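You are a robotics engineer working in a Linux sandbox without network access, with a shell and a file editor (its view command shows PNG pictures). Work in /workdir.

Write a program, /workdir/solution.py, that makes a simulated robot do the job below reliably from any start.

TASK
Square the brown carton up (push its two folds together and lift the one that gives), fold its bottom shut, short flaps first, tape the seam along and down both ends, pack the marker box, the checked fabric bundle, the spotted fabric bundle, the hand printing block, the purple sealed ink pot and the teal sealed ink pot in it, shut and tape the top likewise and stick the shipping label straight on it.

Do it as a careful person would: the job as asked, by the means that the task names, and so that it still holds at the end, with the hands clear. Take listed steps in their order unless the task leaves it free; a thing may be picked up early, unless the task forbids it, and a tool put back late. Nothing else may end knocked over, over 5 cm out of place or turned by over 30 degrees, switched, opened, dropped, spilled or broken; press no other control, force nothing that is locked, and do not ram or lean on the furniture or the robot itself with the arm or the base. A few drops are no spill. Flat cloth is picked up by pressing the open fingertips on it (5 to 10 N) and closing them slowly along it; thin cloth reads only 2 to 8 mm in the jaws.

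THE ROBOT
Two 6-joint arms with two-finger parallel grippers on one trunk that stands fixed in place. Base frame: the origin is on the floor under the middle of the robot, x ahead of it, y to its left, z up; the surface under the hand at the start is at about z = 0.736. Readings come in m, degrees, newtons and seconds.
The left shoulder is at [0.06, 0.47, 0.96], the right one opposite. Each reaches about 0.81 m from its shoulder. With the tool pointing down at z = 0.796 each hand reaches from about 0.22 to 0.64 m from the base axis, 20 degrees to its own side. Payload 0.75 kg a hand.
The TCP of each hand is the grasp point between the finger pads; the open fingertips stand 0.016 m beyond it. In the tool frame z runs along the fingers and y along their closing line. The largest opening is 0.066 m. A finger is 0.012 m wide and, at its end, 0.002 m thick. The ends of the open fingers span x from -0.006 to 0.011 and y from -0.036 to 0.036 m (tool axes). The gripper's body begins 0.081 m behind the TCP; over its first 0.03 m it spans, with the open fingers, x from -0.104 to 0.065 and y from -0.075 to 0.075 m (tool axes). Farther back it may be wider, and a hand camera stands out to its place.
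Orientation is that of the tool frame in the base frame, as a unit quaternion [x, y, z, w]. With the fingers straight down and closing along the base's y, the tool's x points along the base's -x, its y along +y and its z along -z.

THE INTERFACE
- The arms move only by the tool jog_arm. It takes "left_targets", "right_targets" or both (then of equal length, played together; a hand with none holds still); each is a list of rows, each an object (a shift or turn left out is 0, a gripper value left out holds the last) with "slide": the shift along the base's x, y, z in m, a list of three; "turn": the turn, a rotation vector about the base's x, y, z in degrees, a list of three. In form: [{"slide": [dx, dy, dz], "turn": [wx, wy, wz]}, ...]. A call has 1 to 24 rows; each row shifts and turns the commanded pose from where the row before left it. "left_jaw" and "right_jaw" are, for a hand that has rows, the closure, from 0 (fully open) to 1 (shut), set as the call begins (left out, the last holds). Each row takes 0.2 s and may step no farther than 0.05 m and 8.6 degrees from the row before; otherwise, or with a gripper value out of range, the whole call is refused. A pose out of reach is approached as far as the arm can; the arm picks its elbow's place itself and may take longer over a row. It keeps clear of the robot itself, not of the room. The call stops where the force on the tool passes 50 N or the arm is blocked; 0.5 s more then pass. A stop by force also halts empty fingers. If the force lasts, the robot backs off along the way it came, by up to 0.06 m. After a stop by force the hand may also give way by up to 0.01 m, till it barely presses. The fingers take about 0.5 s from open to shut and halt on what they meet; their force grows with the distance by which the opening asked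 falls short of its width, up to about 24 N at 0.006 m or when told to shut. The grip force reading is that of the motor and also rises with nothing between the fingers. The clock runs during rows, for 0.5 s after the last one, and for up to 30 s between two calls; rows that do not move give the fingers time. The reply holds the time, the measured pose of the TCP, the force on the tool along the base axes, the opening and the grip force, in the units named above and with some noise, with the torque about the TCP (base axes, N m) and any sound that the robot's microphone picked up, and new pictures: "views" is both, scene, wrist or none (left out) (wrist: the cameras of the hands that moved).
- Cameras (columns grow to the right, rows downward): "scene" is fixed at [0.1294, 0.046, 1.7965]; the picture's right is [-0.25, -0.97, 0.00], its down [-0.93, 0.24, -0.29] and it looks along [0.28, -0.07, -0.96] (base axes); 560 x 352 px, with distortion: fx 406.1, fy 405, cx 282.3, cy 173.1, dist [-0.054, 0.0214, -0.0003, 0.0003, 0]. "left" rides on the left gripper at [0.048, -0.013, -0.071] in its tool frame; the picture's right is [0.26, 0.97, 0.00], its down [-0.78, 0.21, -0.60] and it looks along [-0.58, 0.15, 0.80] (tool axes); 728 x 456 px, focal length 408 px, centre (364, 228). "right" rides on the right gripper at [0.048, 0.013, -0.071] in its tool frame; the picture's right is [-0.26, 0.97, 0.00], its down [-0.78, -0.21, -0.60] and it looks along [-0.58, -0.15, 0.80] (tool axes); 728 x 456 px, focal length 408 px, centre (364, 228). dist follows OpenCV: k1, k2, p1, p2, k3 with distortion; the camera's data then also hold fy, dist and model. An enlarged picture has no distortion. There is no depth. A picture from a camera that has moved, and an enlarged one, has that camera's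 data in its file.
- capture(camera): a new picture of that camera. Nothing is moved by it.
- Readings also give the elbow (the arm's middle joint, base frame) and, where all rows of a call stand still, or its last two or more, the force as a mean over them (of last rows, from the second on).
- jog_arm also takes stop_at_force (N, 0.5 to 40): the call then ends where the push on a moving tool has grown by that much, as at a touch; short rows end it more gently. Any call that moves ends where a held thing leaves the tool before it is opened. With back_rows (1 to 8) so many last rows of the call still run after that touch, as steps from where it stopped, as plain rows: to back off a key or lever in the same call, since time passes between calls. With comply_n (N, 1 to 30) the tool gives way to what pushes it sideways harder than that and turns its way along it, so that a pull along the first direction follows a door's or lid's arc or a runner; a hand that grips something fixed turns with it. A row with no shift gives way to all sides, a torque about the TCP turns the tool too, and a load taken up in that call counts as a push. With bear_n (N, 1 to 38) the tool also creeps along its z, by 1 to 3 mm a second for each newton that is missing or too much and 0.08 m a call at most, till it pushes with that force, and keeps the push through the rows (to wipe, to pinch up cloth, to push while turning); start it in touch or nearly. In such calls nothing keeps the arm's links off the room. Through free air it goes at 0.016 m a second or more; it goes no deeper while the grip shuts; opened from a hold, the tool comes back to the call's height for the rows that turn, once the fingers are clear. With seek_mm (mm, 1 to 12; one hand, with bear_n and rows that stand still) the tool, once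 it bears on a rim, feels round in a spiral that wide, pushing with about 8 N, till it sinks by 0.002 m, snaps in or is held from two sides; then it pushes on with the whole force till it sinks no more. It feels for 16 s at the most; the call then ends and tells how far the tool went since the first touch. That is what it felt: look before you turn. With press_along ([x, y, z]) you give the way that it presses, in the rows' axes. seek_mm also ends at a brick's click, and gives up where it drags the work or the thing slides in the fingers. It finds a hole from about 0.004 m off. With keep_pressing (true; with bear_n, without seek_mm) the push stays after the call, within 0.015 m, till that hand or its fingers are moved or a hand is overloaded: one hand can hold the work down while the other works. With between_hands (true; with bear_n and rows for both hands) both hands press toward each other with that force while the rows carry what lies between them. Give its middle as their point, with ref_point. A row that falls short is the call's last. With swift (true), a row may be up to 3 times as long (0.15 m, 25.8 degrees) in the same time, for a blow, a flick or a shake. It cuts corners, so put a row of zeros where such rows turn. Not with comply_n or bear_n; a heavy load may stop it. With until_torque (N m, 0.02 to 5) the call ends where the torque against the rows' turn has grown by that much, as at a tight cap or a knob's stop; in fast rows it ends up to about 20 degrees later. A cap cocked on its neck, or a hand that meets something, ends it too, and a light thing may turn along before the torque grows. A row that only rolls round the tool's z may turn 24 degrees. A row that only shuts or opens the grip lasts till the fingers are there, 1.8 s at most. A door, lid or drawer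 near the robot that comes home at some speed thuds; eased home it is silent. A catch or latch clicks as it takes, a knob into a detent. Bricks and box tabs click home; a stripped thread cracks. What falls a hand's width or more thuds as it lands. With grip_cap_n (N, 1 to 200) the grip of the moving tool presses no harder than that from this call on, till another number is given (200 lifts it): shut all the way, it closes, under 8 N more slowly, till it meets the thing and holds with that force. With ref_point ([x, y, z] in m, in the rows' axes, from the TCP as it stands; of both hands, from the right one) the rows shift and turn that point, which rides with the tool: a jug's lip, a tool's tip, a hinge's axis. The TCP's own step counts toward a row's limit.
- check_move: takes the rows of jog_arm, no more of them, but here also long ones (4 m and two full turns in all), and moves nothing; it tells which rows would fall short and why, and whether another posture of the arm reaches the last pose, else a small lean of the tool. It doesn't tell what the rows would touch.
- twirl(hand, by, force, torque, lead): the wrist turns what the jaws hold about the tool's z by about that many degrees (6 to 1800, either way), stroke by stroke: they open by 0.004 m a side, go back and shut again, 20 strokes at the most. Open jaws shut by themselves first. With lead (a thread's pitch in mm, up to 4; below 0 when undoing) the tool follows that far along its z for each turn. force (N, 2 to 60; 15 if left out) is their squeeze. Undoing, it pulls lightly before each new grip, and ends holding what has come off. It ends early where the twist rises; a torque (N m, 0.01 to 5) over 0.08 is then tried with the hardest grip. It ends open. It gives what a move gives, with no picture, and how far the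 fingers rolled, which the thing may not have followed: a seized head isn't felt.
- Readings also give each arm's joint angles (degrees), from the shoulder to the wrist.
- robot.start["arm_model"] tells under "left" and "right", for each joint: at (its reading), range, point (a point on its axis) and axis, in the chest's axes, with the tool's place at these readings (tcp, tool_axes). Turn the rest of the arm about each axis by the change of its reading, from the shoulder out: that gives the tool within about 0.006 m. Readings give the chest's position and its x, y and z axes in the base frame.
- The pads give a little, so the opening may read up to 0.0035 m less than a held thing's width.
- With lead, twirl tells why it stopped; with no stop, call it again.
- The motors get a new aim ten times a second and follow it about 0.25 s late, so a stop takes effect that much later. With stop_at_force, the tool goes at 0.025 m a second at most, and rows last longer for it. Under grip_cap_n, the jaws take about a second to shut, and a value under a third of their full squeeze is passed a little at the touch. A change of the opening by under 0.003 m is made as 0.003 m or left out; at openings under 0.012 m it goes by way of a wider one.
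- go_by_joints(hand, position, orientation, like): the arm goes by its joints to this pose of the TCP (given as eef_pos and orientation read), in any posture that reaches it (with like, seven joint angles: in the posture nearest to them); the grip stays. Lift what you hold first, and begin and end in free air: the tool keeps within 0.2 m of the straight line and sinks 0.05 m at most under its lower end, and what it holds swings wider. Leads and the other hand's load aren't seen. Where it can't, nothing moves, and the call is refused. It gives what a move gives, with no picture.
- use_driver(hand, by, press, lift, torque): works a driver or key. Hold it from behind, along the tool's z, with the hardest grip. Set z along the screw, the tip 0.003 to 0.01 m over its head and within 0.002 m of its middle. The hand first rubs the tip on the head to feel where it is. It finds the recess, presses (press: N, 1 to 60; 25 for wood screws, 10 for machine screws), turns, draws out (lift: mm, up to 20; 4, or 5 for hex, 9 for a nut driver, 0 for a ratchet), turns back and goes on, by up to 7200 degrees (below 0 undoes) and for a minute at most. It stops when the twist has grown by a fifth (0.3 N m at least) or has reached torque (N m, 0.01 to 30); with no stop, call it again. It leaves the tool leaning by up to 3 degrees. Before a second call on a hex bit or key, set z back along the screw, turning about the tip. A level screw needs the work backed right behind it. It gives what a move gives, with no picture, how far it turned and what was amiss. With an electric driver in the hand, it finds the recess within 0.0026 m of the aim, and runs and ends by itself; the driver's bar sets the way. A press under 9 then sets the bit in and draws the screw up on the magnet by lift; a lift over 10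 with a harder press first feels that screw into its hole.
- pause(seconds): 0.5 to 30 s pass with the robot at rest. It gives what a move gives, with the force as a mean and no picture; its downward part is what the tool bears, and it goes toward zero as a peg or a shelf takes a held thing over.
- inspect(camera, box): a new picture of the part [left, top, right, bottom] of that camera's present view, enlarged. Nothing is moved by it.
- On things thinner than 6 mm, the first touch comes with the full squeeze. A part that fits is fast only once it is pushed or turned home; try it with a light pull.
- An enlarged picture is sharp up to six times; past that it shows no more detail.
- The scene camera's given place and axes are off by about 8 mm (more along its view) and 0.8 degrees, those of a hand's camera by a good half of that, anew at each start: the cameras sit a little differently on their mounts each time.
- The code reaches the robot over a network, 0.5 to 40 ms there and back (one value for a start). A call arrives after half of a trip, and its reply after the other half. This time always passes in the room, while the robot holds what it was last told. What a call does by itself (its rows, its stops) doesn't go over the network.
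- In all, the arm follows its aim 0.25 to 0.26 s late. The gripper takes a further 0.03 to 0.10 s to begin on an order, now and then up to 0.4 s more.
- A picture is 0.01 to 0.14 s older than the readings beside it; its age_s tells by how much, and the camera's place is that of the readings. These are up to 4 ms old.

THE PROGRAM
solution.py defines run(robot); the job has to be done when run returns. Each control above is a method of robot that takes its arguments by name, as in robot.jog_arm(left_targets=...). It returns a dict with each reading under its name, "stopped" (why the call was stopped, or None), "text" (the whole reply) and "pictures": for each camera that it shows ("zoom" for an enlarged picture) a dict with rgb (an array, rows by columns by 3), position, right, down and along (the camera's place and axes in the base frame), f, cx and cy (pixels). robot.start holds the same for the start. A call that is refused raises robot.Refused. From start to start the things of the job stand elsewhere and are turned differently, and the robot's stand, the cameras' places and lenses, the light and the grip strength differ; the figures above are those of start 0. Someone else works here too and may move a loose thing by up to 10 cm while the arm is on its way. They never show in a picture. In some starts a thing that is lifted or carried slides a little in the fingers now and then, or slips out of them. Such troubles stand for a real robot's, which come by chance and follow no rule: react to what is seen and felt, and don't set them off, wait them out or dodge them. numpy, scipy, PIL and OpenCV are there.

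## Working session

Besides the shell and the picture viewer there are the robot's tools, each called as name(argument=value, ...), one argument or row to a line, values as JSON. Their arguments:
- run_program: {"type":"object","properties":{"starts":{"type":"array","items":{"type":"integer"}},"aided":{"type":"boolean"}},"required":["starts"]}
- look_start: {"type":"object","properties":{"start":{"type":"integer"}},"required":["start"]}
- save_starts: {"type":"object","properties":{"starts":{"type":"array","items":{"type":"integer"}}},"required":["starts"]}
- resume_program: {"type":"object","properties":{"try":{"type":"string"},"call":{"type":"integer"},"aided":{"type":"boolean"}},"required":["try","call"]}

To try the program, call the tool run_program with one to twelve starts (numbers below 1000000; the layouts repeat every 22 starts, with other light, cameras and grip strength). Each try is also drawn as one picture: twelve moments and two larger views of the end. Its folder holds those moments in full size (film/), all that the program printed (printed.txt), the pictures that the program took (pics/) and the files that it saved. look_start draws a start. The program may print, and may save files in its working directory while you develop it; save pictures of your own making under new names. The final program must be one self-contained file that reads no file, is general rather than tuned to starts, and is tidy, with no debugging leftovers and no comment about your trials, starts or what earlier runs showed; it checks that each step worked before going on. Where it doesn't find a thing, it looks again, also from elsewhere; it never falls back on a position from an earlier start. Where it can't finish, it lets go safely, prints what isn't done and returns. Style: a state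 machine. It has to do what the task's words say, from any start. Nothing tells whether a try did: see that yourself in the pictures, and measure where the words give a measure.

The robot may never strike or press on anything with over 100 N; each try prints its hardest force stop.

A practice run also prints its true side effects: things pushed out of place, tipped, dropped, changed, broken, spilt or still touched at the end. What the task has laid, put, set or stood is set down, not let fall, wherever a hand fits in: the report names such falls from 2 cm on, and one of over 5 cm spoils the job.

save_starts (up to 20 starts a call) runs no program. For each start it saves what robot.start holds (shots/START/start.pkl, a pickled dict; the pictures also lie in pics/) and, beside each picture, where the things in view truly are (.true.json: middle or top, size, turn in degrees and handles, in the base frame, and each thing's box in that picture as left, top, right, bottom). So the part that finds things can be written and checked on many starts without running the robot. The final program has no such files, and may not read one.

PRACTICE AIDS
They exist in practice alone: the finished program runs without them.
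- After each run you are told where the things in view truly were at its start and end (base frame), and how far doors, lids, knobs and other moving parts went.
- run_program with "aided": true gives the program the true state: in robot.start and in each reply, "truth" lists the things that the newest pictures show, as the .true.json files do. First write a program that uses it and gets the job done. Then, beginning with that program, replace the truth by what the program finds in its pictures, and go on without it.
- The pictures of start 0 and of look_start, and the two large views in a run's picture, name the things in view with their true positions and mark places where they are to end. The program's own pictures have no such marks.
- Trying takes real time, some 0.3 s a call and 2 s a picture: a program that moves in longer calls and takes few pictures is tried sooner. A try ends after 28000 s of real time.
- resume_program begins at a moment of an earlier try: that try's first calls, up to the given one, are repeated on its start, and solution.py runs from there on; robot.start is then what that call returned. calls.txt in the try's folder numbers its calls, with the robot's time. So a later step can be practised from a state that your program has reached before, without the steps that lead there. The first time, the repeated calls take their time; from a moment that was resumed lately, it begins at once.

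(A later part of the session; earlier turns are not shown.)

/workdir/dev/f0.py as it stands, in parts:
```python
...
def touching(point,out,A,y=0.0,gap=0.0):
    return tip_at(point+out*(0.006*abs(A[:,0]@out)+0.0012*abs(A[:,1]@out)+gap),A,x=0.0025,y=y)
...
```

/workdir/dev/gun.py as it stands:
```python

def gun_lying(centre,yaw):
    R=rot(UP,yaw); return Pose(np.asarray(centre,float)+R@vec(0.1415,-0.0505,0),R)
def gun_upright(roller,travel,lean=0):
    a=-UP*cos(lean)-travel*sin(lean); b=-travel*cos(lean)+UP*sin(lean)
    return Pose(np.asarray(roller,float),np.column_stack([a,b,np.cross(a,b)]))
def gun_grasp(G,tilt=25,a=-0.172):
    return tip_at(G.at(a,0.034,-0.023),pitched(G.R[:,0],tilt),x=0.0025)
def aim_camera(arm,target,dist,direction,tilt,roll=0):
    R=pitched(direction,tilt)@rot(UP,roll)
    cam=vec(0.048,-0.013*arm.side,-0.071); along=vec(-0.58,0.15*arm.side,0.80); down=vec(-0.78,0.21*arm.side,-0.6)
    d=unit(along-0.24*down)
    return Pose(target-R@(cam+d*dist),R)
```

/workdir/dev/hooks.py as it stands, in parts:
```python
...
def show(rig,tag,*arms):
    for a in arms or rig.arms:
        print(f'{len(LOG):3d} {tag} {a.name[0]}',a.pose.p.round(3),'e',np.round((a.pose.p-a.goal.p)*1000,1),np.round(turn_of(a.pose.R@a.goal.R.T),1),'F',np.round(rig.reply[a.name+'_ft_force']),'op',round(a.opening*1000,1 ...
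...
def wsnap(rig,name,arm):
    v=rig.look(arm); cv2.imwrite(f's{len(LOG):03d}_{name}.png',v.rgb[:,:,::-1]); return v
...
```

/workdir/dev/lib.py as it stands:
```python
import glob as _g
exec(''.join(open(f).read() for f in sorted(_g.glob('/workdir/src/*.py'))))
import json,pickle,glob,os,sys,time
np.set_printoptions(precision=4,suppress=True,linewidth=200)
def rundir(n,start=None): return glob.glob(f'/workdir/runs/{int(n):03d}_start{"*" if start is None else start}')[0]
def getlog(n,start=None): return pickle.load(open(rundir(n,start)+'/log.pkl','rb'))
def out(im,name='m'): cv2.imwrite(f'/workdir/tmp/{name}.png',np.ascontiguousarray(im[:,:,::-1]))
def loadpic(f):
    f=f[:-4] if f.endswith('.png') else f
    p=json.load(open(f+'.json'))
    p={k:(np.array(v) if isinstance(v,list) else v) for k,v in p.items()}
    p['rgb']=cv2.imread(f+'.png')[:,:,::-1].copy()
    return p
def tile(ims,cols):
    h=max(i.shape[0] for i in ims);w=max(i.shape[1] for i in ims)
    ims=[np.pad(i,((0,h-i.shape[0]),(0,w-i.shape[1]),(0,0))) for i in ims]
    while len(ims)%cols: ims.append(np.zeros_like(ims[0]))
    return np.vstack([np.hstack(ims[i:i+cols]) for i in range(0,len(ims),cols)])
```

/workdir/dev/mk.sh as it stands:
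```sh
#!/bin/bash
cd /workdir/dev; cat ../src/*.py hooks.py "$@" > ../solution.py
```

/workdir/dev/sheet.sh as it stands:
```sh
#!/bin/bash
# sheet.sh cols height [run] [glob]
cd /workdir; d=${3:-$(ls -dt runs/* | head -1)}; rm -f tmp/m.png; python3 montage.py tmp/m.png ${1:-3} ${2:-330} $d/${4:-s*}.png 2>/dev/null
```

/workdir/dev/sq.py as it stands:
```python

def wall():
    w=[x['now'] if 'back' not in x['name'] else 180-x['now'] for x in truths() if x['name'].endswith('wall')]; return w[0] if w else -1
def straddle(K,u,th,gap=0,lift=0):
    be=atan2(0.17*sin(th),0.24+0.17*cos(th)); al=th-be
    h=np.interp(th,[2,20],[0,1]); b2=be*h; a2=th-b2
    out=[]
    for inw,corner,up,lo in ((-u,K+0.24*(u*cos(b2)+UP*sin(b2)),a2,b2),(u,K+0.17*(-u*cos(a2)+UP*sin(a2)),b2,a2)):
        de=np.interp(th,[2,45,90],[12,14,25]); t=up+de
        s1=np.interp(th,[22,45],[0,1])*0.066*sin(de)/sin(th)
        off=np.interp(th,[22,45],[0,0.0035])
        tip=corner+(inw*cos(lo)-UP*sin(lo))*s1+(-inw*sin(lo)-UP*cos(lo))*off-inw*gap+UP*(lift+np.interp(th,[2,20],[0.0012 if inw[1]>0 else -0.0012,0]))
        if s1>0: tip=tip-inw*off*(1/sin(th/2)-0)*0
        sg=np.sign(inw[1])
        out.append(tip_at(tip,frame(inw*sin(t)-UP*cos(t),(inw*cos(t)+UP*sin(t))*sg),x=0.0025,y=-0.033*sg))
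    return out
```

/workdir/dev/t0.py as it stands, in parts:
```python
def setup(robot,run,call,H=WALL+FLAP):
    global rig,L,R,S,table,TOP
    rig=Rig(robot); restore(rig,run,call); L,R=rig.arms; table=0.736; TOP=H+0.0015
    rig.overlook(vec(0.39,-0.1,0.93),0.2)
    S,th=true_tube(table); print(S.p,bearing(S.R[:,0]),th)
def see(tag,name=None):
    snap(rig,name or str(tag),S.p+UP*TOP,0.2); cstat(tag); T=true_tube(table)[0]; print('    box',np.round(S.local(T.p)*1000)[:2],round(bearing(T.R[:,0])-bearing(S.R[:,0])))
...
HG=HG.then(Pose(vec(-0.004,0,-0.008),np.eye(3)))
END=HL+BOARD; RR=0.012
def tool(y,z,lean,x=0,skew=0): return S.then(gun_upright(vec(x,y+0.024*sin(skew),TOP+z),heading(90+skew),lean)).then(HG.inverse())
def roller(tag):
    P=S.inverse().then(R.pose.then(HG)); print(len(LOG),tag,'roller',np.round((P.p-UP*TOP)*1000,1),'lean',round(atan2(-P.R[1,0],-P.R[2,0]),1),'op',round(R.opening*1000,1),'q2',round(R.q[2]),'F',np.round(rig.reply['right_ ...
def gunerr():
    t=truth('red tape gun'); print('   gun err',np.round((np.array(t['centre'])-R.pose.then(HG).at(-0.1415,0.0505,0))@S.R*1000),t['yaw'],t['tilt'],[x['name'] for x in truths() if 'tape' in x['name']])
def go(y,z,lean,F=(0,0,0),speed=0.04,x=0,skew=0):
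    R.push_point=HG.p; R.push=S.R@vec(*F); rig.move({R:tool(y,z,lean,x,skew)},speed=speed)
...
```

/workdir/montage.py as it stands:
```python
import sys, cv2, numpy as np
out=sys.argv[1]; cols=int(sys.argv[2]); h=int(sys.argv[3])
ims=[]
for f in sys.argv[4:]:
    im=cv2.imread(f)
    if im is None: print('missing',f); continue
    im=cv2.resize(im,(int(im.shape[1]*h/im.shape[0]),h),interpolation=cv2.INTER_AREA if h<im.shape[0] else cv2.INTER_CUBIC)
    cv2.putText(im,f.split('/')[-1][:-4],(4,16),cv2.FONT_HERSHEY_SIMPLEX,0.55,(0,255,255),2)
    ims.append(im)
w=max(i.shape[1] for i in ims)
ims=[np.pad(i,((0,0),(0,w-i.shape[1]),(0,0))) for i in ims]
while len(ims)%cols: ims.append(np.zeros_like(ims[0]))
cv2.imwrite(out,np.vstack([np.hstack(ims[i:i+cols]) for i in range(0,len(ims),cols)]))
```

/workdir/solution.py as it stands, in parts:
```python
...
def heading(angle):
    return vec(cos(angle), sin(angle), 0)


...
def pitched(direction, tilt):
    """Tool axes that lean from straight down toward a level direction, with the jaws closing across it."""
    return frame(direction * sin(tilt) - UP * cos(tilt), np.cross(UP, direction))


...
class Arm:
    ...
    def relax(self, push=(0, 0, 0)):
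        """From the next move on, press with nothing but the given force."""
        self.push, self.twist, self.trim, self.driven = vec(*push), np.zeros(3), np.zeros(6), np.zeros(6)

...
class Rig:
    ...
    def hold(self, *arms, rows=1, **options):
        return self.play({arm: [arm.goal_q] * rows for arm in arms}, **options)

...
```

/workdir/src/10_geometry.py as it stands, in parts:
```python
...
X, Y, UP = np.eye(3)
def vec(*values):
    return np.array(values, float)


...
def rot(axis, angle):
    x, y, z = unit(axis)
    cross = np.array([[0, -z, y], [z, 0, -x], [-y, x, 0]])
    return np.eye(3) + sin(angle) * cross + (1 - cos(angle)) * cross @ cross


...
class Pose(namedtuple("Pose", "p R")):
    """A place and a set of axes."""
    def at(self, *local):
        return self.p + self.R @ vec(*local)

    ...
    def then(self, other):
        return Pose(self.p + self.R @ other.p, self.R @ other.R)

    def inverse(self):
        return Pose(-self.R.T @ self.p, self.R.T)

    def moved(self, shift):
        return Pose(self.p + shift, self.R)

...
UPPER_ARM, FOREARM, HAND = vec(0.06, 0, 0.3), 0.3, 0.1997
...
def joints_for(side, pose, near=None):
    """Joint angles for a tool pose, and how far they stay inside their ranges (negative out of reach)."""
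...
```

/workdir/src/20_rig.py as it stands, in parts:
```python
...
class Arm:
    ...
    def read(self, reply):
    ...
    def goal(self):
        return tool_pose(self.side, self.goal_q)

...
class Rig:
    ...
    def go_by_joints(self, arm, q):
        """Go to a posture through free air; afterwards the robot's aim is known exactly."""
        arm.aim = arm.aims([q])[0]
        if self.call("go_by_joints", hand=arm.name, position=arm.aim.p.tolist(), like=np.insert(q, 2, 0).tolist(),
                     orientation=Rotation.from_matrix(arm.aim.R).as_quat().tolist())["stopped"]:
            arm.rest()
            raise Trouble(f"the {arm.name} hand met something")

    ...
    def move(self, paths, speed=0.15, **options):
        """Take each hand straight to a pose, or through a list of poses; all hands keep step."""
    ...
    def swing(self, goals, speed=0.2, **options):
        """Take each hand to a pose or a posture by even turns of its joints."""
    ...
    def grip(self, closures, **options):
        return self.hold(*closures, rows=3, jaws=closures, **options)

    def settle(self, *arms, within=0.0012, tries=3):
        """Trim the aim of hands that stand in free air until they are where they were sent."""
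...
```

run_program(
  starts=[1,2,3,4],
  aided=true,
)

```text
start 1: the program ran to its end; ended at 160 s after 104 calls; force stops 0; side effects: none; picture: runs/063_start1/film.png
truly, at the start (base frame, m): brown carton middle [0.454, 0.067, 0.736], turned -85.0 degrees; marker box middle [0.611, 0.305, 0.744], turned -89.0 degrees; brown carton inside top [0.41, 0.064, 0.822], turned -85.0 degrees; checked fabric bundle middle [0.352, 0.35, 0.75], turned -80.0 degrees; spotted fabric bundle middle [0.496, 0.361, 0.75], turned -80.0 degrees; hand printing block middle [0.514, 0.263, 0.755], turned -77.0 degrees; sealed ink pot middle [0.335, 0.248, 0.754], turned -65.0 degrees; sealed ink pot middle [0.424, 0.255, 0.754], turned -65.0 degrees; shipping label middle [0.492, -0.471, 0.809], turned -85.0 degrees; brown carton back bottom flap middle [0.374, -0.11, 0.745], turned to 0.0 degrees (shut 90.0, open 0.0); brown carton back wall middle [0.468, -0.102, 0.745], turned to 178.0 degrees (shut 90.0, open 0.0); brown carton front bottom flap middle [0.361, 0.06, 0.736], turned to 0.0 degrees (shut 90.0, open 0.0); brown carton left bottom flap middle [0.362, 0.095, 0.743], turned to 0.0 degrees (shut 90.0, open 0.0); brown carton left wall middle [0.452, 0.102, 0.743], turned to 2.0 degrees (shut 90.0, open 0.0); brown carton back top flap middle [0.561, -0.095, 0.745], turned to 0.0 degrees (shut 90.0, open 0.0); tissue paper pack middle [0.536, 0.56, 0.749], turned -83.0 degrees
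truly, at the end (base frame, m): brown carton middle [0.454, 0.067, 0.736], turned -85.0 degrees; marker box middle [0.611, 0.305, 0.744], turned -89.0 degrees; brown carton inside top [0.41, 0.064, 0.822], turned -85.0 degrees; checked fabric bundle middle [0.352, 0.35, 0.75], turned -80.0 degrees; spotted fabric bundle middle [0.496, 0.361, 0.75], turned -80.0 degrees; hand printing block middle [0.514, 0.263, 0.755], turned -77.0 degrees; sealed ink pot middle [0.335, 0.248, 0.754], turned -65.0 degrees; sealed ink pot middle [0.424, 0.255, 0.754], turned -65.0 degrees; shipping label middle [0.492, -0.471, 0.809], turned -85.0 degrees; red tape gun middle [0.52, -0.307, 0.763], turned 9.0 degrees; label feeder middle [0.518, -0.469, 0.771], turned -85.0 degrees; brown carton back wall middle [0.468, -0.102, 0.745], turned to 178.0 degrees (shut 90.0, open 0.0); brown carton back bottom flap middle [0.374, -0.11, 0.745], turned to 0.0 degrees (shut 90.0, open 0.0); brown carton back top flap middle [0.561, -0.095, 0.745], turned to 0.0 degrees (shut 90.0, open 0.0); zigzag fabric bolt middle [0.743, -0.542, 0.807], turned -41.0 degrees; brown carton front bottom flap middle [0.361, 0.06, 0.736], turned to 0.0 degrees (shut 90.0, open 0.0)
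truly, parts that move: brown carton back bottom flap turns from 90 (shut) to 0 (open) degrees: 0 at the start, 0 to 0 on the way, 0 at the end; brown carton back wall turns from 90 (shut) to 0 (open) degrees: 178 at the start, 178 to 178 on the way, 178 at the end; brown carton front bottom flap turns from 90 (shut) to 0 (open) degrees: 0 at the start, 0 to 0 on the way, 0 at the end; brown carton left bottom flap turns from 90 (shut) to 0 (open) degrees: 0 at the start, 0 to 0 on the way, 0 at the end; brown carton left wall turns from 90 (shut) to 0 (open) degrees: 2 at the start, 2 to 2 on the way, 2 at the end; brown carton back top flap turns from 90 (shut) to 0 (open) degrees: 0 at the start, 0 to 0 on the way, 0 at the end; brown carton front top flap turns from 90 (shut) to 0 (open) degrees: 0 at the start, 0 to 0 on the way, 0 at the end; brown carton left top flap turns from 90 (shut) to 0 (open) degrees: 0 at the start, 0 to 0 on the way, 0 at the end
cal 6.5 s [136 252 118 171 135 155 111 187  51 113 101  78 147 112 126 189  95  95  55  72 251 121 213  94 238 233  56  34  83  54  55  33  58  13  15  30]
[ 0.6  0.4 -0.2 -1.8 -0.5  4.5] [-0.2  0.1  0.2  0.5 -0.5 -1.9]
gun [0.513, -0.316, 0.763] 9.0 0 label [0.492, -0.471, 0.809] -85.0 carton [0.454, 0.067, 0.736] -85.0
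12 -0.178 op 21.7 21.7 F 33.0 tilt 25 yaw 1.0 [  6.   1. -14.]
25 -0.172 op 21.7 21.7 F 33.0 tilt 14 yaw 0.0 [ -0.   1. -10.]
-12 -0.186 op 22.0 21.7 F 32.8 tilt 38 yaw 0.0 [  3.   0. -33.]
40 -0.168 op 21.7 21.7 F 33.5 tilt 1 yaw 0.0 [-1.  1. -2.]

start 2: the program ran to its end; ended at 157 s after 103 calls; force stops 1, the hardest at 58 N; side effects: none; picture: runs/063_start2/film.png
truly, at the start (base frame, m): brown carton middle [0.464, 0.062, 0.736], turned -87.0 degrees; marker box middle [0.626, 0.296, 0.744], turned -91.0 degrees; brown carton inside top [0.419, 0.059, 0.823], turned -87.0 degrees; checked fabric bundle middle [0.368, 0.347, 0.75], turned -82.0 degrees; spotted fabric bundle middle [0.513, 0.355, 0.75], turned -82.0 degrees; hand printing block middle [0.528, 0.256, 0.756], turned -79.0 degrees; sealed ink pot middle [0.349, 0.246, 0.755], turned -67.0 degrees; sealed ink pot middle [0.438, 0.251, 0.755], turned -67.0 degrees; shipping label middle [0.488, -0.478, 0.809], turned -87.0 degrees; brown carton back bottom flap middle [0.379, -0.113, 0.746], turned to 0.0 degrees (shut 90.0, open 0.0); brown carton front bottom flap middle [0.37, 0.057, 0.736], turned to 0.0 degrees (shut 90.0, open 0.0); brown carton left bottom flap middle [0.372, 0.092, 0.743], turned to 0.0 degrees (shut 90.0, open 0.0); brown carton back wall middle [0.473, -0.108, 0.746], turned to 178.0 degrees (shut 90.0, open 0.0); brown carton left wall middle [0.462, 0.097, 0.743], turned to 2.0 degrees (shut 90.0, open 0.0); brown carton left top flap middle [0.552, 0.102, 0.743], turned to 0.0 degrees (shut 90.0, open 0.0); tissue paper pack middle [0.557, 0.553, 0.749], turned -85.0 degrees
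truly, at the end (base frame, m): brown carton middle [0.464, 0.062, 0.736], turned -87.0 degrees; marker box middle [0.626, 0.296, 0.744], turned -91.0 degrees; brown carton inside top [0.419, 0.059, 0.823], turned -87.0 degrees; checked fabric bundle middle [0.368, 0.347, 0.75], turned -82.0 degrees; spotted fabric bundle middle [0.513, 0.355, 0.75], turned -82.0 degrees; hand printing block middle [0.528, 0.256, 0.756], turned -79.0 degrees; sealed ink pot middle [0.349, 0.246, 0.755], turned -67.0 degrees; sealed ink pot middle [0.438, 0.251, 0.755], turned -67.0 degrees; shipping label middle [0.488, -0.478, 0.809], turned -87.0 degrees; red tape gun middle [0.513, -0.339, 0.763], turned 9.0 degrees; label feeder middle [0.514, -0.476, 0.772], turned -87.0 degrees; brown carton right top flap middle [0.565, -0.138, 0.739], turned to -0.0 degrees (shut 90.0, open 0.0); brown carton back wall middle [0.473, -0.108, 0.746], turned to 178.0 degrees (shut 90.0, open 0.0); brown carton back bottom flap middle [0.379, -0.113, 0.746], turned to 0.0 degrees (shut 90.0, open 0.0); brown carton back top flap middle [0.567, -0.103, 0.746], turned to 0.0 degrees (shut 90.0, open 0.0); zigzag fabric bolt middle [0.738, -0.554, 0.759], turned 5.0 degrees
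truly, parts that move: brown carton back bottom flap turns from 90 (shut) to 0 (open) degrees: 0 at the start, 0 to 0 on the way, 0 at the end; brown carton front bottom flap turns from 90 (shut) to 0 (open) degrees: 0 at the start, 0 to 0 on the way, 0 at the end; brown carton left bottom flap turns from 90 (shut) to 0 (open) degrees: 0 at the start, 0 to 0 on the way, 0 at the end; brown carton back wall turns from 90 (shut) to 0 (open) degrees: 178 at the start, 178 to 178 on the way, 178 at the end; brown carton left wall turns from 90 (shut) to 0 (open) degrees: 2 at the start, 2 to 2 on the way, 2 at the end; brown carton left top flap turns from 90 (shut) to 0 (open) degrees: 0 at the start, 0 to 0 on the way, 0 at the end; brown carton back top flap turns from 90 (shut) to 0 (open) degrees: 0 at the start, 0 to 0 on the way, 0 at the end; brown carton front top flap turns from 90 (shut) to 0 (open) degrees: 0 at the start, 0 to 0 on the way, 0 at the end
cal 4.1 s [162 161 174 151 158  99 138 108  51  80  84  70 157 103 157 125  64  94  40  85 157 105 187  66 240 165  46  16  91  44  48  32  61   8   0  37]
[-1.7 -0.2  0.   3.3 -0.4 -4.4] [ 0.7  0.3 -0.6 -0.9 -1.9  0.8]
gun [0.514, -0.323, 0.763] 7.0 0 label [0.488, -0.478, 0.809] -87.0 carton [0.464, 0.062, 0.736] -87.0
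12 -0.178 op 21.7 21.7 F 32.9 tilt 1 yaw 1.0 [-2. -0. -0.]
25 -0.172 op 21.7 21.7 F 33.2 tilt 12 yaw 0.0 [ 3. -1. -8.]
82 STOPPED stopped in row 1 (right hand): the held thing left the tool; the commanded pose is now the measured one
-12 -0.186 op 21.7 0.0 F 24.8 tilt 0 yaw -1.0 [-14.  -8. -52.]
85 STOPPED stopped in row 5 (right hand): the force on the tool passed its limit at 58 N (the readings are from after the stop); the commanded pose is now the me
40 -0.168 op 21.7 21.7 F 33.3 tilt 4 yaw 0.0 [ 2. -0.  2.]

start 3: the program ran to its end; ended at 153 s after 100 calls; force stops 1, the hardest at 50 N; side effects: none; picture: runs/063_start3/film.png
truly, at the start (base frame, m): brown carton middle [0.456, 0.062, 0.742], turned -102.0 degrees; marker box middle [0.657, 0.293, 0.751], turned -104.0 degrees; brown carton inside top [0.412, 0.071, 0.829], turned -102.0 degrees; checked fabric bundle middle [0.325, 0.412, 0.757], turned -70.0 degrees; spotted fabric bundle middle [0.51, 0.44, 0.757], turned -100.0 degrees; hand printing block middle [0.497, 0.31, 0.762], turned -96.0 degrees; sealed ink pot middle [0.335, 0.31, 0.761], turned -51.0 degrees; sealed ink pot middle [0.427, 0.311, 0.761], turned -79.0 degrees; shipping label middle [0.462, -0.485, 0.816], turned -81.0 degrees; brown carton back bottom flap middle [0.33, -0.085, 0.752], turned to 0.0 degrees (shut 90.0, open 0.0); brown carton back wall middle [0.421, -0.104, 0.752], turned to 178.0 degrees (shut 90.0, open 0.0); brown carton front bottom flap middle [0.364, 0.081, 0.742], turned to 0.0 degrees (shut 90.0, open 0.0); brown carton left bottom flap middle [0.375, 0.115, 0.749], turned to 0.0 degrees (shut 90.0, open 0.0); brown carton left wall middle [0.463, 0.097, 0.749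], turned to 2.0 degrees (shut 90.0, open 0.0); brown carton back top flap middle [0.513, -0.123, 0.752], turned to 0.0 degrees (shut 90.0, open 0.0); brown carton front top flap middle [0.548, 0.043, 0.742], turned to 0.0 degrees (shut 90.0, open 0.0)
truly, at the end (base frame, m): brown carton middle [0.456, 0.062, 0.742], turned -102.0 degrees; marker box middle [0.657, 0.293, 0.751], turned -104.0 degrees; brown carton inside top [0.412, 0.071, 0.829], turned -102.0 degrees; checked fabric bundle middle [0.325, 0.412, 0.757], turned -70.0 degrees; spotted fabric bundle middle [0.51, 0.44, 0.757], turned -100.0 degrees; hand printing block middle [0.497, 0.31, 0.762], turned -96.0 degrees; sealed ink pot middle [0.335, 0.31, 0.761], turned -51.0 degrees; sealed ink pot middle [0.427, 0.311, 0.761], turned -79.0 degrees; shipping label middle [0.462, -0.485, 0.816], turned -81.0 degrees; red tape gun middle [0.567, -0.279, 0.77], turned 17.0 degrees; label feeder middle [0.488, -0.481, 0.778], turned -81.0 degrees; brown carton back top flap middle [0.513, -0.123, 0.752], turned to 0.0 degrees (shut 90.0, open 0.0); brown carton back wall middle [0.421, -0.104, 0.752], turned to 178.0 degrees (shut 90.0, open 0.0); zigzag fabric bolt middle [0.737, -0.508, 0.766], turned 7.0 degrees; brown carton back bottom flap middle [0.33, -0.085, 0.752], turned to 0.0 degrees (shut 90.0, open 0.0); brown carton front top flap middle [0.548, 0.043, 0.742], turned to 0.0 degrees (shut 90.0, open 0.0)
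truly, parts that move: brown carton back bottom flap turns from 90 (shut) to 0 (open) degrees: 0 at the start, 0 to 0 on the way, 0 at the end; brown carton back wall turns from 90 (shut) to 0 (open) degrees: 178 at the start, 178 to 178 on the way, 178 at the end; brown carton front bottom flap turns from 90 (shut) to 0 (open) degrees: 0 at the start, 0 to 0 on the way, 0 at the end; brown carton left bottom flap turns from 90 (shut) to 0 (open) degrees: 0 at the start, 0 to 0 on the way, 0 at the end; brown carton left wall turns from 90 (shut) to 0 (open) degrees: 2 at the start, 2 to 2 on the way, 2 at the end; brown carton back top flap turns from 90 (shut) to 0 (open) degrees: 0 at the start, 0 to 0 on the way, 0 at the end; brown carton front top flap turns from 90 (shut) to 0 (open) degrees: 0 at the start, 0 to 0 on the way, 0 at the end; brown carton right top flap turns from 90 (shut) to 0 (open) degrees: -0 at the start, -0 to -0 on the way, -0 at the end
cal 4.8 s [208 241 146 140 181 159 136 213  87 149  92 101 213 133 181 204 107  93  64  95 265  74 308  68 320 281  44  57  55  47  29   0  62  15   0  29]
[ 0.6  0.2 -0.2 -0.6 -1.   0.1] [-2.4 -0.6  0.5  5.9  0.1 -2.9]
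gun [0.558, -0.278, 0.77] 8.0 0 label [0.462, -0.485, 0.816] -81.0 carton [0.456, 0.062, 0.742] -102.0
12 -0.178 op 21.8 21.8 F 27.5 tilt 1 yaw 0.0 [ 1.  2. -1.]
55 STOPPED stopped in row 1 (right hand): the force on the tool passed its limit at 50 N (the readings are from after the stop); the commanded pose is now the me
25 -0.172 op 22.1 22.0 F 27.6 tilt 3 yaw 1.0 [ 1.  1. -3.]
-12 -0.186 op 21.8 21.7 F 27.2 tilt 12 yaw 0.0 [ 11.   3. -10.]
40 -0.168 op 22.4 22.2 F 26.7 tilt 1 yaw 3.0 [ 2.  4. -4.]

start 4: the program ran to its end; ended at 156 s after 101 calls; force stops 0; side effects: none; picture: runs/063_start4/film.png
truly, at the start (base frame, m): brown carton middle [0.362, 0.085, 0.733], turned -79.0 degrees; marker box middle [0.574, 0.275, 0.741], turned -74.0 degrees; brown carton inside top [0.318, 0.076, 0.82], turned -79.0 degrees; checked fabric bundle middle [0.327, 0.349, 0.747], turned -76.0 degrees; spotted fabric bundle middle [0.5, 0.399, 0.747], turned -63.0 degrees; hand printing block middle [0.457, 0.276, 0.753], turned -64.0 degrees; sealed ink pot middle [0.289, 0.257, 0.752], turned -59.0 degrees; sealed ink pot middle [0.383, 0.287, 0.752], turned -81.0 degrees; shipping label middle [0.523, -0.508, 0.807], turned -67.0 degrees; brown carton back wall middle [0.396, -0.082, 0.743], turned to 178.0 degrees (shut 90.0, open 0.0); brown carton back bottom flap middle [0.304, -0.1, 0.743], turned to 0.0 degrees (shut 90.0, open 0.0); brown carton back top flap middle [0.488, -0.063, 0.743], turned to 0.0 degrees (shut 90.0, open 0.0); brown carton front bottom flap middle [0.27, 0.066, 0.733], turned to 0.0 degrees (shut 90.0, open 0.0); brown carton left wall middle [0.355, 0.119, 0.74], turned to 2.0 degrees (shut 90.0, open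 0.0); brown carton left bottom flap middle [0.267, 0.101, 0.74], turned to 0.0 degrees (shut 90.0, open 0.0); brown carton front top flap middle [0.454, 0.103, 0.733], turned to 0.0 degrees (shut 90.0, open 0.0)
truly, at the end (base frame, m): brown carton middle [0.362, 0.085, 0.733], turned -79.0 degrees; marker box middle [0.574, 0.275, 0.741], turned -74.0 degrees; brown carton inside top [0.318, 0.076, 0.82], turned -79.0 degrees; checked fabric bundle middle [0.327, 0.349, 0.747], turned -76.0 degrees; spotted fabric bundle middle [0.5, 0.399, 0.747], turned -63.0 degrees; hand printing block middle [0.457, 0.276, 0.753], turned -64.0 degrees; sealed ink pot middle [0.289, 0.257, 0.752], turned -59.0 degrees; sealed ink pot middle [0.383, 0.287, 0.752], turned -81.0 degrees; shipping label middle [0.523, -0.508, 0.807], turned -67.0 degrees; red tape gun middle [0.576, -0.301, 0.76], turned 6.0 degrees; label feeder middle [0.547, -0.498, 0.769], turned -67.0 degrees; brown carton back top flap middle [0.488, -0.063, 0.743], turned to 0.0 degrees (shut 90.0, open 0.0); zigzag fabric bolt middle [0.727, -0.532, 0.756], turned 8.0 degrees; brown carton back wall middle [0.396, -0.082, 0.743], turned to 178.0 degrees (shut 90.0, open 0.0); brown carton back bottom flap middle [0.304, -0.1, 0.743], turned to 0.0 degrees (shut 90.0, open 0.0); striped fabric bolt middle [0.925, -0.493, 0.756], turned 3.0 degrees
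truly, parts that move: brown carton back wall turns from 90 (shut) to 0 (open) degrees: 178 at the start, 178 to 178 on the way, 178 at the end; brown carton back bottom flap turns from 90 (shut) to 0 (open) degrees: 0 at the start, 0 to 0 on the way, 0 at the end; brown carton back top flap turns from 90 (shut) to 0 (open) degrees: 0 at the start, 0 to 0 on the way, 0 at the end; brown carton front bottom flap turns from 90 (shut) to 0 (open) degrees: 0 at the start, 0 to 0 on the way, 0 at the end; brown carton left wall turns from 90 (shut) to 0 (open) degrees: 2 at the start, 2 to 2 on the way, 2 at the end; brown carton left bottom flap turns from 90 (shut) to 0 (open) degrees: 0 at the start, 0 to 0 on the way, 0 at the end; brown carton front top flap turns from 90 (shut) to 0 (open) degrees: 0 at the start, 0 to 0 on the way, 0 at the end; brown carton left top flap turns from 90 (shut) to 0 (open) degrees: 0 at the start, 0 to 0 on the way, 0 at the end
cal 6.7 s [219 194 271  87 265 122 210 156 138 114 174 110 249  79 202 198 144  79  51 147 354 101 339  50 381  53  75   6 108  14  40  24  60  16   0  61]
[-0.2  0.3 -0.2  0.8  1.   0.3] [-0.6  0.   0.4  1.8 -0.3 -2.4]
gun [0.56, -0.301, 0.76] 4.0 0 label [0.523, -0.508, 0.807] -67.0 carton [0.362, 0.085, 0.733] -79.0
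12 -0.178 op 21.9 21.9 F 32.7 tilt 26 yaw 0.0 [  4.   1. -16.]
25 -0.172 op 21.9 21.9 F 32.7 tilt 14 yaw 1.0 [ 2.  1. -7.]
-12 -0.186 op 21.6 21.6 F 33.0 tilt 36 yaw 0.0 [  8.   0. -30.]
40 -0.168 op 21.9 21.9 F 33.0 tilt 1 yaw 1.0 [ 0.  0. -1.]
```

```bash
cd /workdir && for s in 1 2 3 4; do cp runs/063_start$s/errors.pkl cal/$s.pkl; done; cd dev && cat > t4.py <<'EOF'

TG=gun_grasp(G,39,-0.170); HG=TG.inverse().then(G)
def ripped(): return 'rip' in (rig.reply.get('heard') or '')
def main(robot):
    setup(robot,51,168); T=TG
    rig.swing({R:T.moved(UP*0.25)},jaws={R:0.35}); rig.move({R:T.moved(UP*0.04)}); rig.settle(R); rig.move({R:T},speed=0.05)
    rig.grip({R:1}); show(rig,'grip',R); print(R.q)
    rig.move({R:T.moved(UP*0.05)},speed=0.05); wsnap(rig,'held',R)
    rig.move({R:T.moved(UP*0.36)},speed=0.1)
    U=tool(-0.135,0.05,-8); q,m=joints_for(-1,U); print(q,m,R.q)
    rig.swing({R:q},speed=0.1); rig.settle(R); see('up'); wsnap(rig,'l',L); wsnap(rig,'r',R); gunerr()
    Y0=-END-RR
    go(Y0-0.012,0.02,-5); go(Y0-0.008,-0.075,-5); rig.settle(R); roller('near')
    for z in (-0.075,-0.05,-0.03,-0.012):
        for f in (0,2,3.5,5):
            go(Y0,z,-5,(0,f,0)); 
            if ripped(): break
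        roller(f'z {z} f {f}')
    go(Y0-0.002,0.018,-5); go(-0.108,0.018,-5)
    for y in (-0.108,-0.09):
        for f in (0,2,4,6,8):
            go(y,RR,-5,(0,0,-f))
            if ripped(): break
        roller(f'y {y} f {f}')
    for y in np.arange(-0.07,0.02,0.02): go(y,RR,-8,(0,0,-5)); roller('y')
    see('half'); wsnap(rig,'l',L); gunerr()
EOF
cat > /tmp/chk.py <<'EOF'
exec(open('/workdir/dev/lib.py').read())
for f in ('b0','gun','t0'): exec(open(f'/workdir/dev/{f}.py').read())
TG=gun_grasp(G,39,-0.170); HG=TG.inverse().then(G)
S=Pose(vec(0.399,-0.115,0.736),rot(UP,11)); TOP=0.188
for h in (0,0.1,0.25,0.36): print(joints_for(-1,TG.moved(UP*h)))
for a in ((-0.135,0.05,-8),(-0.145,-0.075,-5),(0,0.012,-8),(0.11,0.012,0),(0.135,0.018,55,0,35),(0.135,-0.03,55,0,35),(0.135,-0.03,55,0,30)): print(a,joints_for(-1,tool(*a)),tool(*a).at(0,0,-HAND))
EOF
python3 /tmp/chk.py
```

```text
(array([  23.0183,   26.2911,  139.7866, -152.2934,   26.1727,  169.7607]), 5.239322225901674)
(array([ 23.0183,   4.472 , 139.6907, -97.5888,  11.9401, 112.7504]), 38.30934762354818)
(array([ 23.0183, -15.542 , 125.8059, -21.4116,  34.1772,  32.9694]), 52.19409946849301)
(array([ 23.0183, -19.0186, 107.4853, -14.5032,  54.9731,  23.4408]), 70.51467967785476)
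(-0.135, 0.05, -8) (array([  26.9839,  -17.955 ,  106.7656,  -11.4812,   40.7016, -155.0078]), 19.992187765631115) [ 0.2957 -0.35    1.2701]
(-0.145, -0.075, -5) (array([  28.1433,  -13.1973,  126.1711,  -32.1535,   19.3873, -134.6064]), 40.39358674311512) [ 0.2947 -0.3445  1.1487]
(0, 0.012, -8) (array([  50.2591,   -5.6481,  101.8357,  -37.6918,   43.9037, -118.7408]), 56.2592052322412) [ 0.27   -0.2175  1.2321]
(0.11, 0.012, 0) (array([  65.747 ,   16.071 ,   72.3751,  -44.7024,   64.4481, -115.2029]), 53.92902353344939) [ 0.241  -0.0683  1.2398]
(0.135, 0.018, 55, 0, 35) (array([  85.4619,   46.0179,   40.361 ,  -67.0629,   75.5809, -161.2022]), 13.797845565177312) [0.1041 0.0852 1.1441]
(0.135, -0.03, 55, 0, 35) (array([  85.4619,   46.2635,   49.0817,  -69.4693,   72.2541, -152.5345]), 22.46548172212917) [0.1041 0.0852 1.0961]
(0.135, -0.03, 55, 0, 30) (array([  85.0294,   54.387 ,   33.6665,  -68.0224,   79.1589, -157.8315]), 11.49435333277038) [0.1101 0.1065 1.0961]
```

```bash
cd /workdir/dev && python3 - <<'EOF'
s=open('t4.py').read()
a=s.index("    rig.swing({R:T.moved(UP*0.25)}"); b=s.index("    Y0=-END-RR")
s=s[:a]+'''    qg=joints_for(-1,T.moved(UP*0.04),vec(20,20,140,30,-25,-10))[0]
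    mid=np.r_[joints_for(-1,T.moved(UP*0.25))[0][:3],qg[3:]]
    rig.move({R:R.goal.moved(vec(-0.05,-0.1,0.05))},jaws={R:0.35}); print(R.q,mid)
    rig.go_by_joints(R,mid); rig.swing({R:qg}); rig.settle(R); rig.move({R:T},speed=0.05)
    rig.grip({R:1}); show(rig,'grip',R); print(R.q)
    rig.move({R:T.moved(UP*0.03)},speed=0.05); wsnap(rig,'held',R)
    rig.swing({R:mid},speed=0.12)
    U=tool(-0.12,0.05,-5); q,m=joints_for(-1,U,vec(30,-15,105,160,-40,30)); print(q,m,R.q)
    rig.swing({R:q},speed=0.1); rig.settle(R); see('up'); wsnap(rig,'l',L); wsnap(rig,'r',R); gunerr()
'''+s[b:]
open('t4.py','w').write(s)
EOF
./mk.sh sq.py b0.py f0.py gun.py t0.py t4.py
```

```text
(no output)
```

resume_program(
  try="051_start0",
  call=168,
  aided=true,
)

```text
start 0: the program ran to its end; ended at 267 s after 56 calls; force stops 0; side effects: kit carton back bottom is still touched; kit carton front bottom is still touched; kit gun is still touched; picture: runs/064_start0/film.png
truly, at the start (base frame, m): brown carton middle [0.433, 0.046, 0.738], turned -90.0 degrees; marker box middle [0.609, 0.271, 0.746], turned -94.0 degrees; brown carton inside top [0.388, 0.047, 0.824], turned -90.0 degrees; checked fabric bundle middle [0.354, 0.337, 0.752], turned -85.0 degrees; spotted fabric bundle middle [0.499, 0.336, 0.752], turned -85.0 degrees; hand printing block middle [0.509, 0.236, 0.757], turned -82.0 degrees; sealed ink pot middle [0.329, 0.237, 0.756], turned -70.0 degrees; sealed ink pot middle [0.419, 0.237, 0.756], turned -70.0 degrees; shipping label middle [0.425, -0.494, 0.811], turned -90.0 degrees; brown carton back bottom flap middle [0.338, -0.123, 0.747], turned to 0.0 degrees (shut 90.0, open 0.0); brown carton front bottom flap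 middle [0.339, 0.047, 0.738], turned to 0.0 degrees (shut 90.0, open 0.0); brown carton left bottom flap middle [0.343, 0.082, 0.744], turned to 0.0 degrees (shut 90.0, open 0.0); brown carton back wall middle [0.432, -0.123, 0.747], turned to 178.0 degrees (shut 90.0, open 0.0); tissue paper pack middle [0.555, 0.531, 0.751], turned -88.0 degrees; brown carton left wall middle [0.433, 0.082, 0.744], turned to 2.0 degrees (shut 90.0, open 0.0); brown carton back top flap middle [0.526, -0.124, 0.747], turned to 0.0 degrees (shut 90.0, open 0.0)
truly, at the end (base frame, m): brown carton middle [0.32, -0.13, 0.872], turned -79.0 degrees; marker box middle [0.609, 0.271, 0.746], turned -94.0 degrees; brown carton inside top [0.405, -0.113, 0.917], turned -79.0 degrees; checked fabric bundle middle [0.354, 0.337, 0.752], turned -85.0 degrees; spotted fabric bundle middle [0.499, 0.336, 0.752], turned -85.0 degrees; hand printing block middle [0.509, 0.236, 0.757], turned -82.0 degrees; sealed ink pot middle [0.329, 0.237, 0.756], turned -70.0 degrees; sealed ink pot middle [0.419, 0.237, 0.756], turned -70.0 degrees; shipping label middle [0.425, -0.494, 0.811], turned -90.0 degrees; brown carton left bottom flap middle [0.391, -0.035, 0.919], turned to 90.0 degrees (shut 90.0, open 0.0); red tape gun middle [0.423, -0.173, 1.071], turned 120.0 degrees; brown carton front bottom flap middle [0.362, -0.122, 0.923], turned to 90.3 degrees (shut 90.0, open 0.0); brown carton back bottom flap middle [0.448, -0.103, 0.923], turned to 90.3 degrees (shut 90.0, open 0.0); brown carton left wall middle [0.382, 0.007, 0.872], turned to 90.7 degrees (shut 90.0, open 0.0); brown carton right bottom flap middle [0.419, -0.19, 0.919], turned to 90.0 degrees (shut 90.0, open 0.0); brown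 carton left top flap middle [0.382, 0.008, 0.782], turned to -1.3 degrees (shut 90.0, open 0.0)
truly, parts that move: brown carton back bottom flap turns from 90 (shut) to 0 (open) degrees: 0 at the start, -11.1 to 90.3 on the way, 90.3 at the end; brown carton front bottom flap turns from 90 (shut) to 0 (open) degrees: 0 at the start, -1.3 to 90.3 on the way, 90.3 at the end; brown carton left bottom flap turns from 90 (shut) to 0 (open) degrees: 0 at the start, 0 to 94.9 on the way, 90 at the end; brown carton back wall turns from 90 (shut) to 0 (open) degrees: 178 at the start, 47.9 to 178 on the way, 89.3 at the end; brown carton left wall turns from 90 (shut) to 0 (open) degrees: 2 at the start, 2 to 132.1 on the way, 90.7 at the end; brown carton back top flap turns from 90 (shut) to 0 (open) degrees: 0 at the start, -0.6 to 5.7 on the way, 5.7 at the end; brown carton front top flap turns from 90 (shut) to 0 (open) degrees: 0 at the start, -6 to 5.4 on the way, -6 at the end; brown carton left top flap turns from 90 (shut) to 0 (open) degrees: 0 at the start, -1.3 to 0.1 on the way, -1.3 at the end
[ 0.4059 -0.1123  0.736 ] 11.0 90.8
[   2.0407   14.7058   84.7279   48.5688  107.1631 -115.3895] [ 23.0183 -15.542  125.8059  38.5012 -19.2338 -21.9133]
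178 grip r [ 0.427 -0.361  0.758] e [ 2.9 -1.   1.9] [ 0.4 -0.4 -0.3] F [-5. -1.  9.] op 21.9
[ 22.6002  26.1368 139.6001  27.0987 -26.2431  -9.6213]
[ 32.8284 -14.6944 103.1139 159.8043 -43.5938  32.7156] 15.19566933333823 [ 22.6246 -15.0001 125.9532  38.591  -18.3172 -22.3439]
187 up th 90.8 [0.321, -0.13, 0.872] -79.0 90 lb=90 fb=90 bb=90 rb=90
    box [0. 0.] 0
   gun err [ 5. -1.  5.] 130.0 87 ['red tape gun']
192 near roller [  -1.3 -143.7  -75.6] lean -4.9 op 21.9 q2 125 F [-2. -2. -1.] roll Nm -0.00 
196 z -0.075 f 5 roller [  -0.7 -133.4  -74.5] lean -5.1 op 21.9 q2 124 F [-7. -9. -6.] roll Nm 0.53 
200 z -0.05 f 5 roller [  -1.  -133.5  -51.3] lean -4.8 op 21.9 q2 121 F [ 5. -2. -9.] roll Nm 0.51 rip
204 z -0.03 f 5 roller [  -1.1 -133.   -30.5] lean -5.0 op 21.9 q2 118 F [ 6. -1. -9.] roll Nm 0.54 rip
208 z -0.012 f 5 roller [  -3.1 -132.3  -13.3] lean -5.3 op 21.9 q2 115 F [  1.  -3. -10.] roll Nm 0.61 rip
213 y -0.108 f 4 roller [  -0.3 -109.1    8.3] lean -4.5 op 21.9 q2 110 F [-1. -2.  2.] roll Nm -0.27 rip
217 y -0.09 f 6 roller [ -1.1 -92.    8.4] lean -4.3 op 21.9 q2 108 F [-4. -2. -0.] roll Nm -0.28 rip
218 y roller [ -0.5 -75.3   8.5] lean -7.0 op 21.9 q2 108 F [1. 0. 6.] roll Nm -0.14 
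219 y roller [ -1.7 -55.5   8.4] lean -7.1 op 21.9 q2 106 F [-6. -5. -4.] roll Nm 0.00 rip
220 y roller [  0.2 -35.9   8.3] lean -7.0 op 21.9 q2 105 F [-6. -6. -2.] roll Nm -0.20 rip
221 y roller [  0.8 -14.7   8.4] lean -7.1 op 21.9 q2 102 F [-6. -7. -3.] roll Nm -0.19 rip
222 y roller [0.6 5.8 8.3] lean -7.1 op 21.9 q2 100 F [-6. -8. -3.] roll Nm -0.17 rip
223 half th 90.7 [0.32, -0.13, 0.872] -79.0 90 lb=90 fb=90 bb=90 rb=90 lt=-1
    box [-1.  0.] 0
   gun err [ 5. -1.  4.] 120.0 88 ['red tape gun']
```

```bash
cd /workdir/dev && ./sheet.sh 3 330
```

```text
(no output)
```

View /workdir/tmp/m.png

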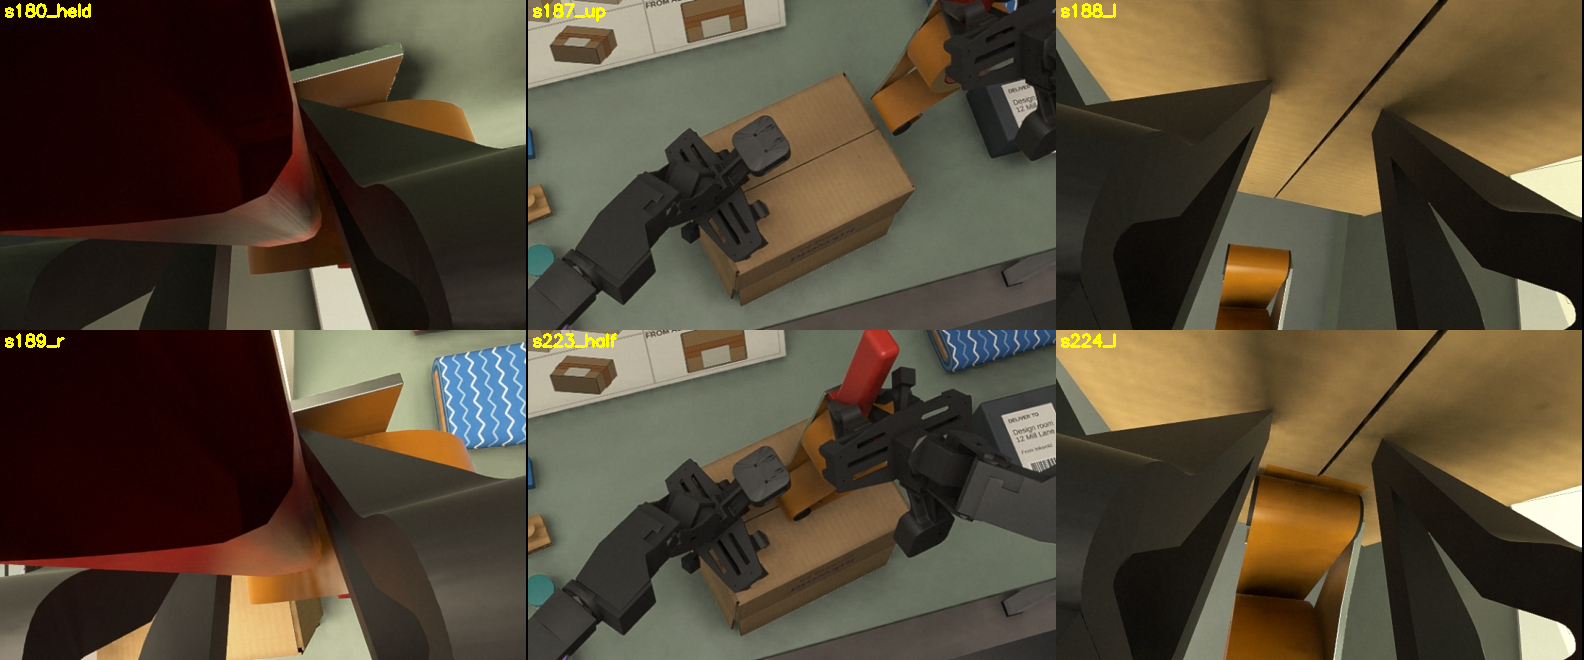

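```bash
cd /workdir/dev && awk '/^def main/,0' ../runs/059_start0/solution.py | head -12; cat > t5.py <<'EOF'

TG=gun_grasp(G,39,-0.170); HG=TG.inverse().then(G).then(Pose(vec(-0.004,0,-0.008),np.eye(3)))
def ripped(): return 'rip' in (rig.reply.get('heard') or '')
def main(robot):
    setup(robot,64,224)
    L.relax(); rig.move({L:L.goal.moved(UP*0.01)},speed=0.03); rig.move({L:L.goal.moved(S.R@vec(0,0.05,0.05))})
    P=S.then(touching(vec(0.066,0.088,TOP),UP,pitched(heading(-128),63))); rig.move({L:P.moved(UP*0.02)},jaws={L:1}); rig.settle(L); rig.move({L:P},speed=0.04); L.push=-UP*14; rig.hold(L)
    for y in np.arange(0.03,0.115,0.02): go(y,RR,-8,(0,0,-5)); roller('y')
    Y1=END+RR; sk=42
    go(0.11,0.02,0,skew=10); go(Y1+0.003,0.02,20,skew=sk); go(Y1+0.003,0.0,52,skew=sk); rig.settle(R); see('corner')
    for z in (-0.011,-0.03,-0.05):
        for f in (2,4,5.5,7,8.5):
            go(Y1,z,55,(0,-f,0),skew=sk)
            if ripped(): break
        roller(f'z {z} f {f}')
    see('far'); gunerr(); wsnap(rig,'r',R)
EOF
./mk.sh sq.py b0.py f0.py gun.py t0.py t5.py
```

```text
def main(robot):
    setup(robot,58,237)
    P=S.then(tip_at(vec(0.066,0.088,TOP+0.005),pitched(heading(-128),63),x=0.0025)); print(joints_for(1,P))
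    L.push_point=vec(0,0,0.016)
    rig.swing({L:P.moved(S.R@vec(0,0.05,0.04))},jaws={L:1}); rig.move({L:P.moved(UP*0.01)},speed=0.08); rig.settle(L); rig.move({L:P},speed=0.03); L.relax(-UP*14); rig.hold(L,rows=2); show(rig,'hold',L)
    for y in (0.03,0.05,0.07,0.09,0.11): go(y,RR,-8,(0,0,-5.5)); roller('y')
    see('end')
    Y1=END+RR
    go(0.115,0.02,0); go(Y1+0.004,0.02,25); roller('over'); go(Y1+0.003,-0.011,25); roller('down')
    for z in (-0.011,-0.02,-0.03,-0.04,-0.05,-0.06,-0.07):
        lean=np.interp(-z,[0.03,0.07],[25,40])
        for f in (4,5):
```

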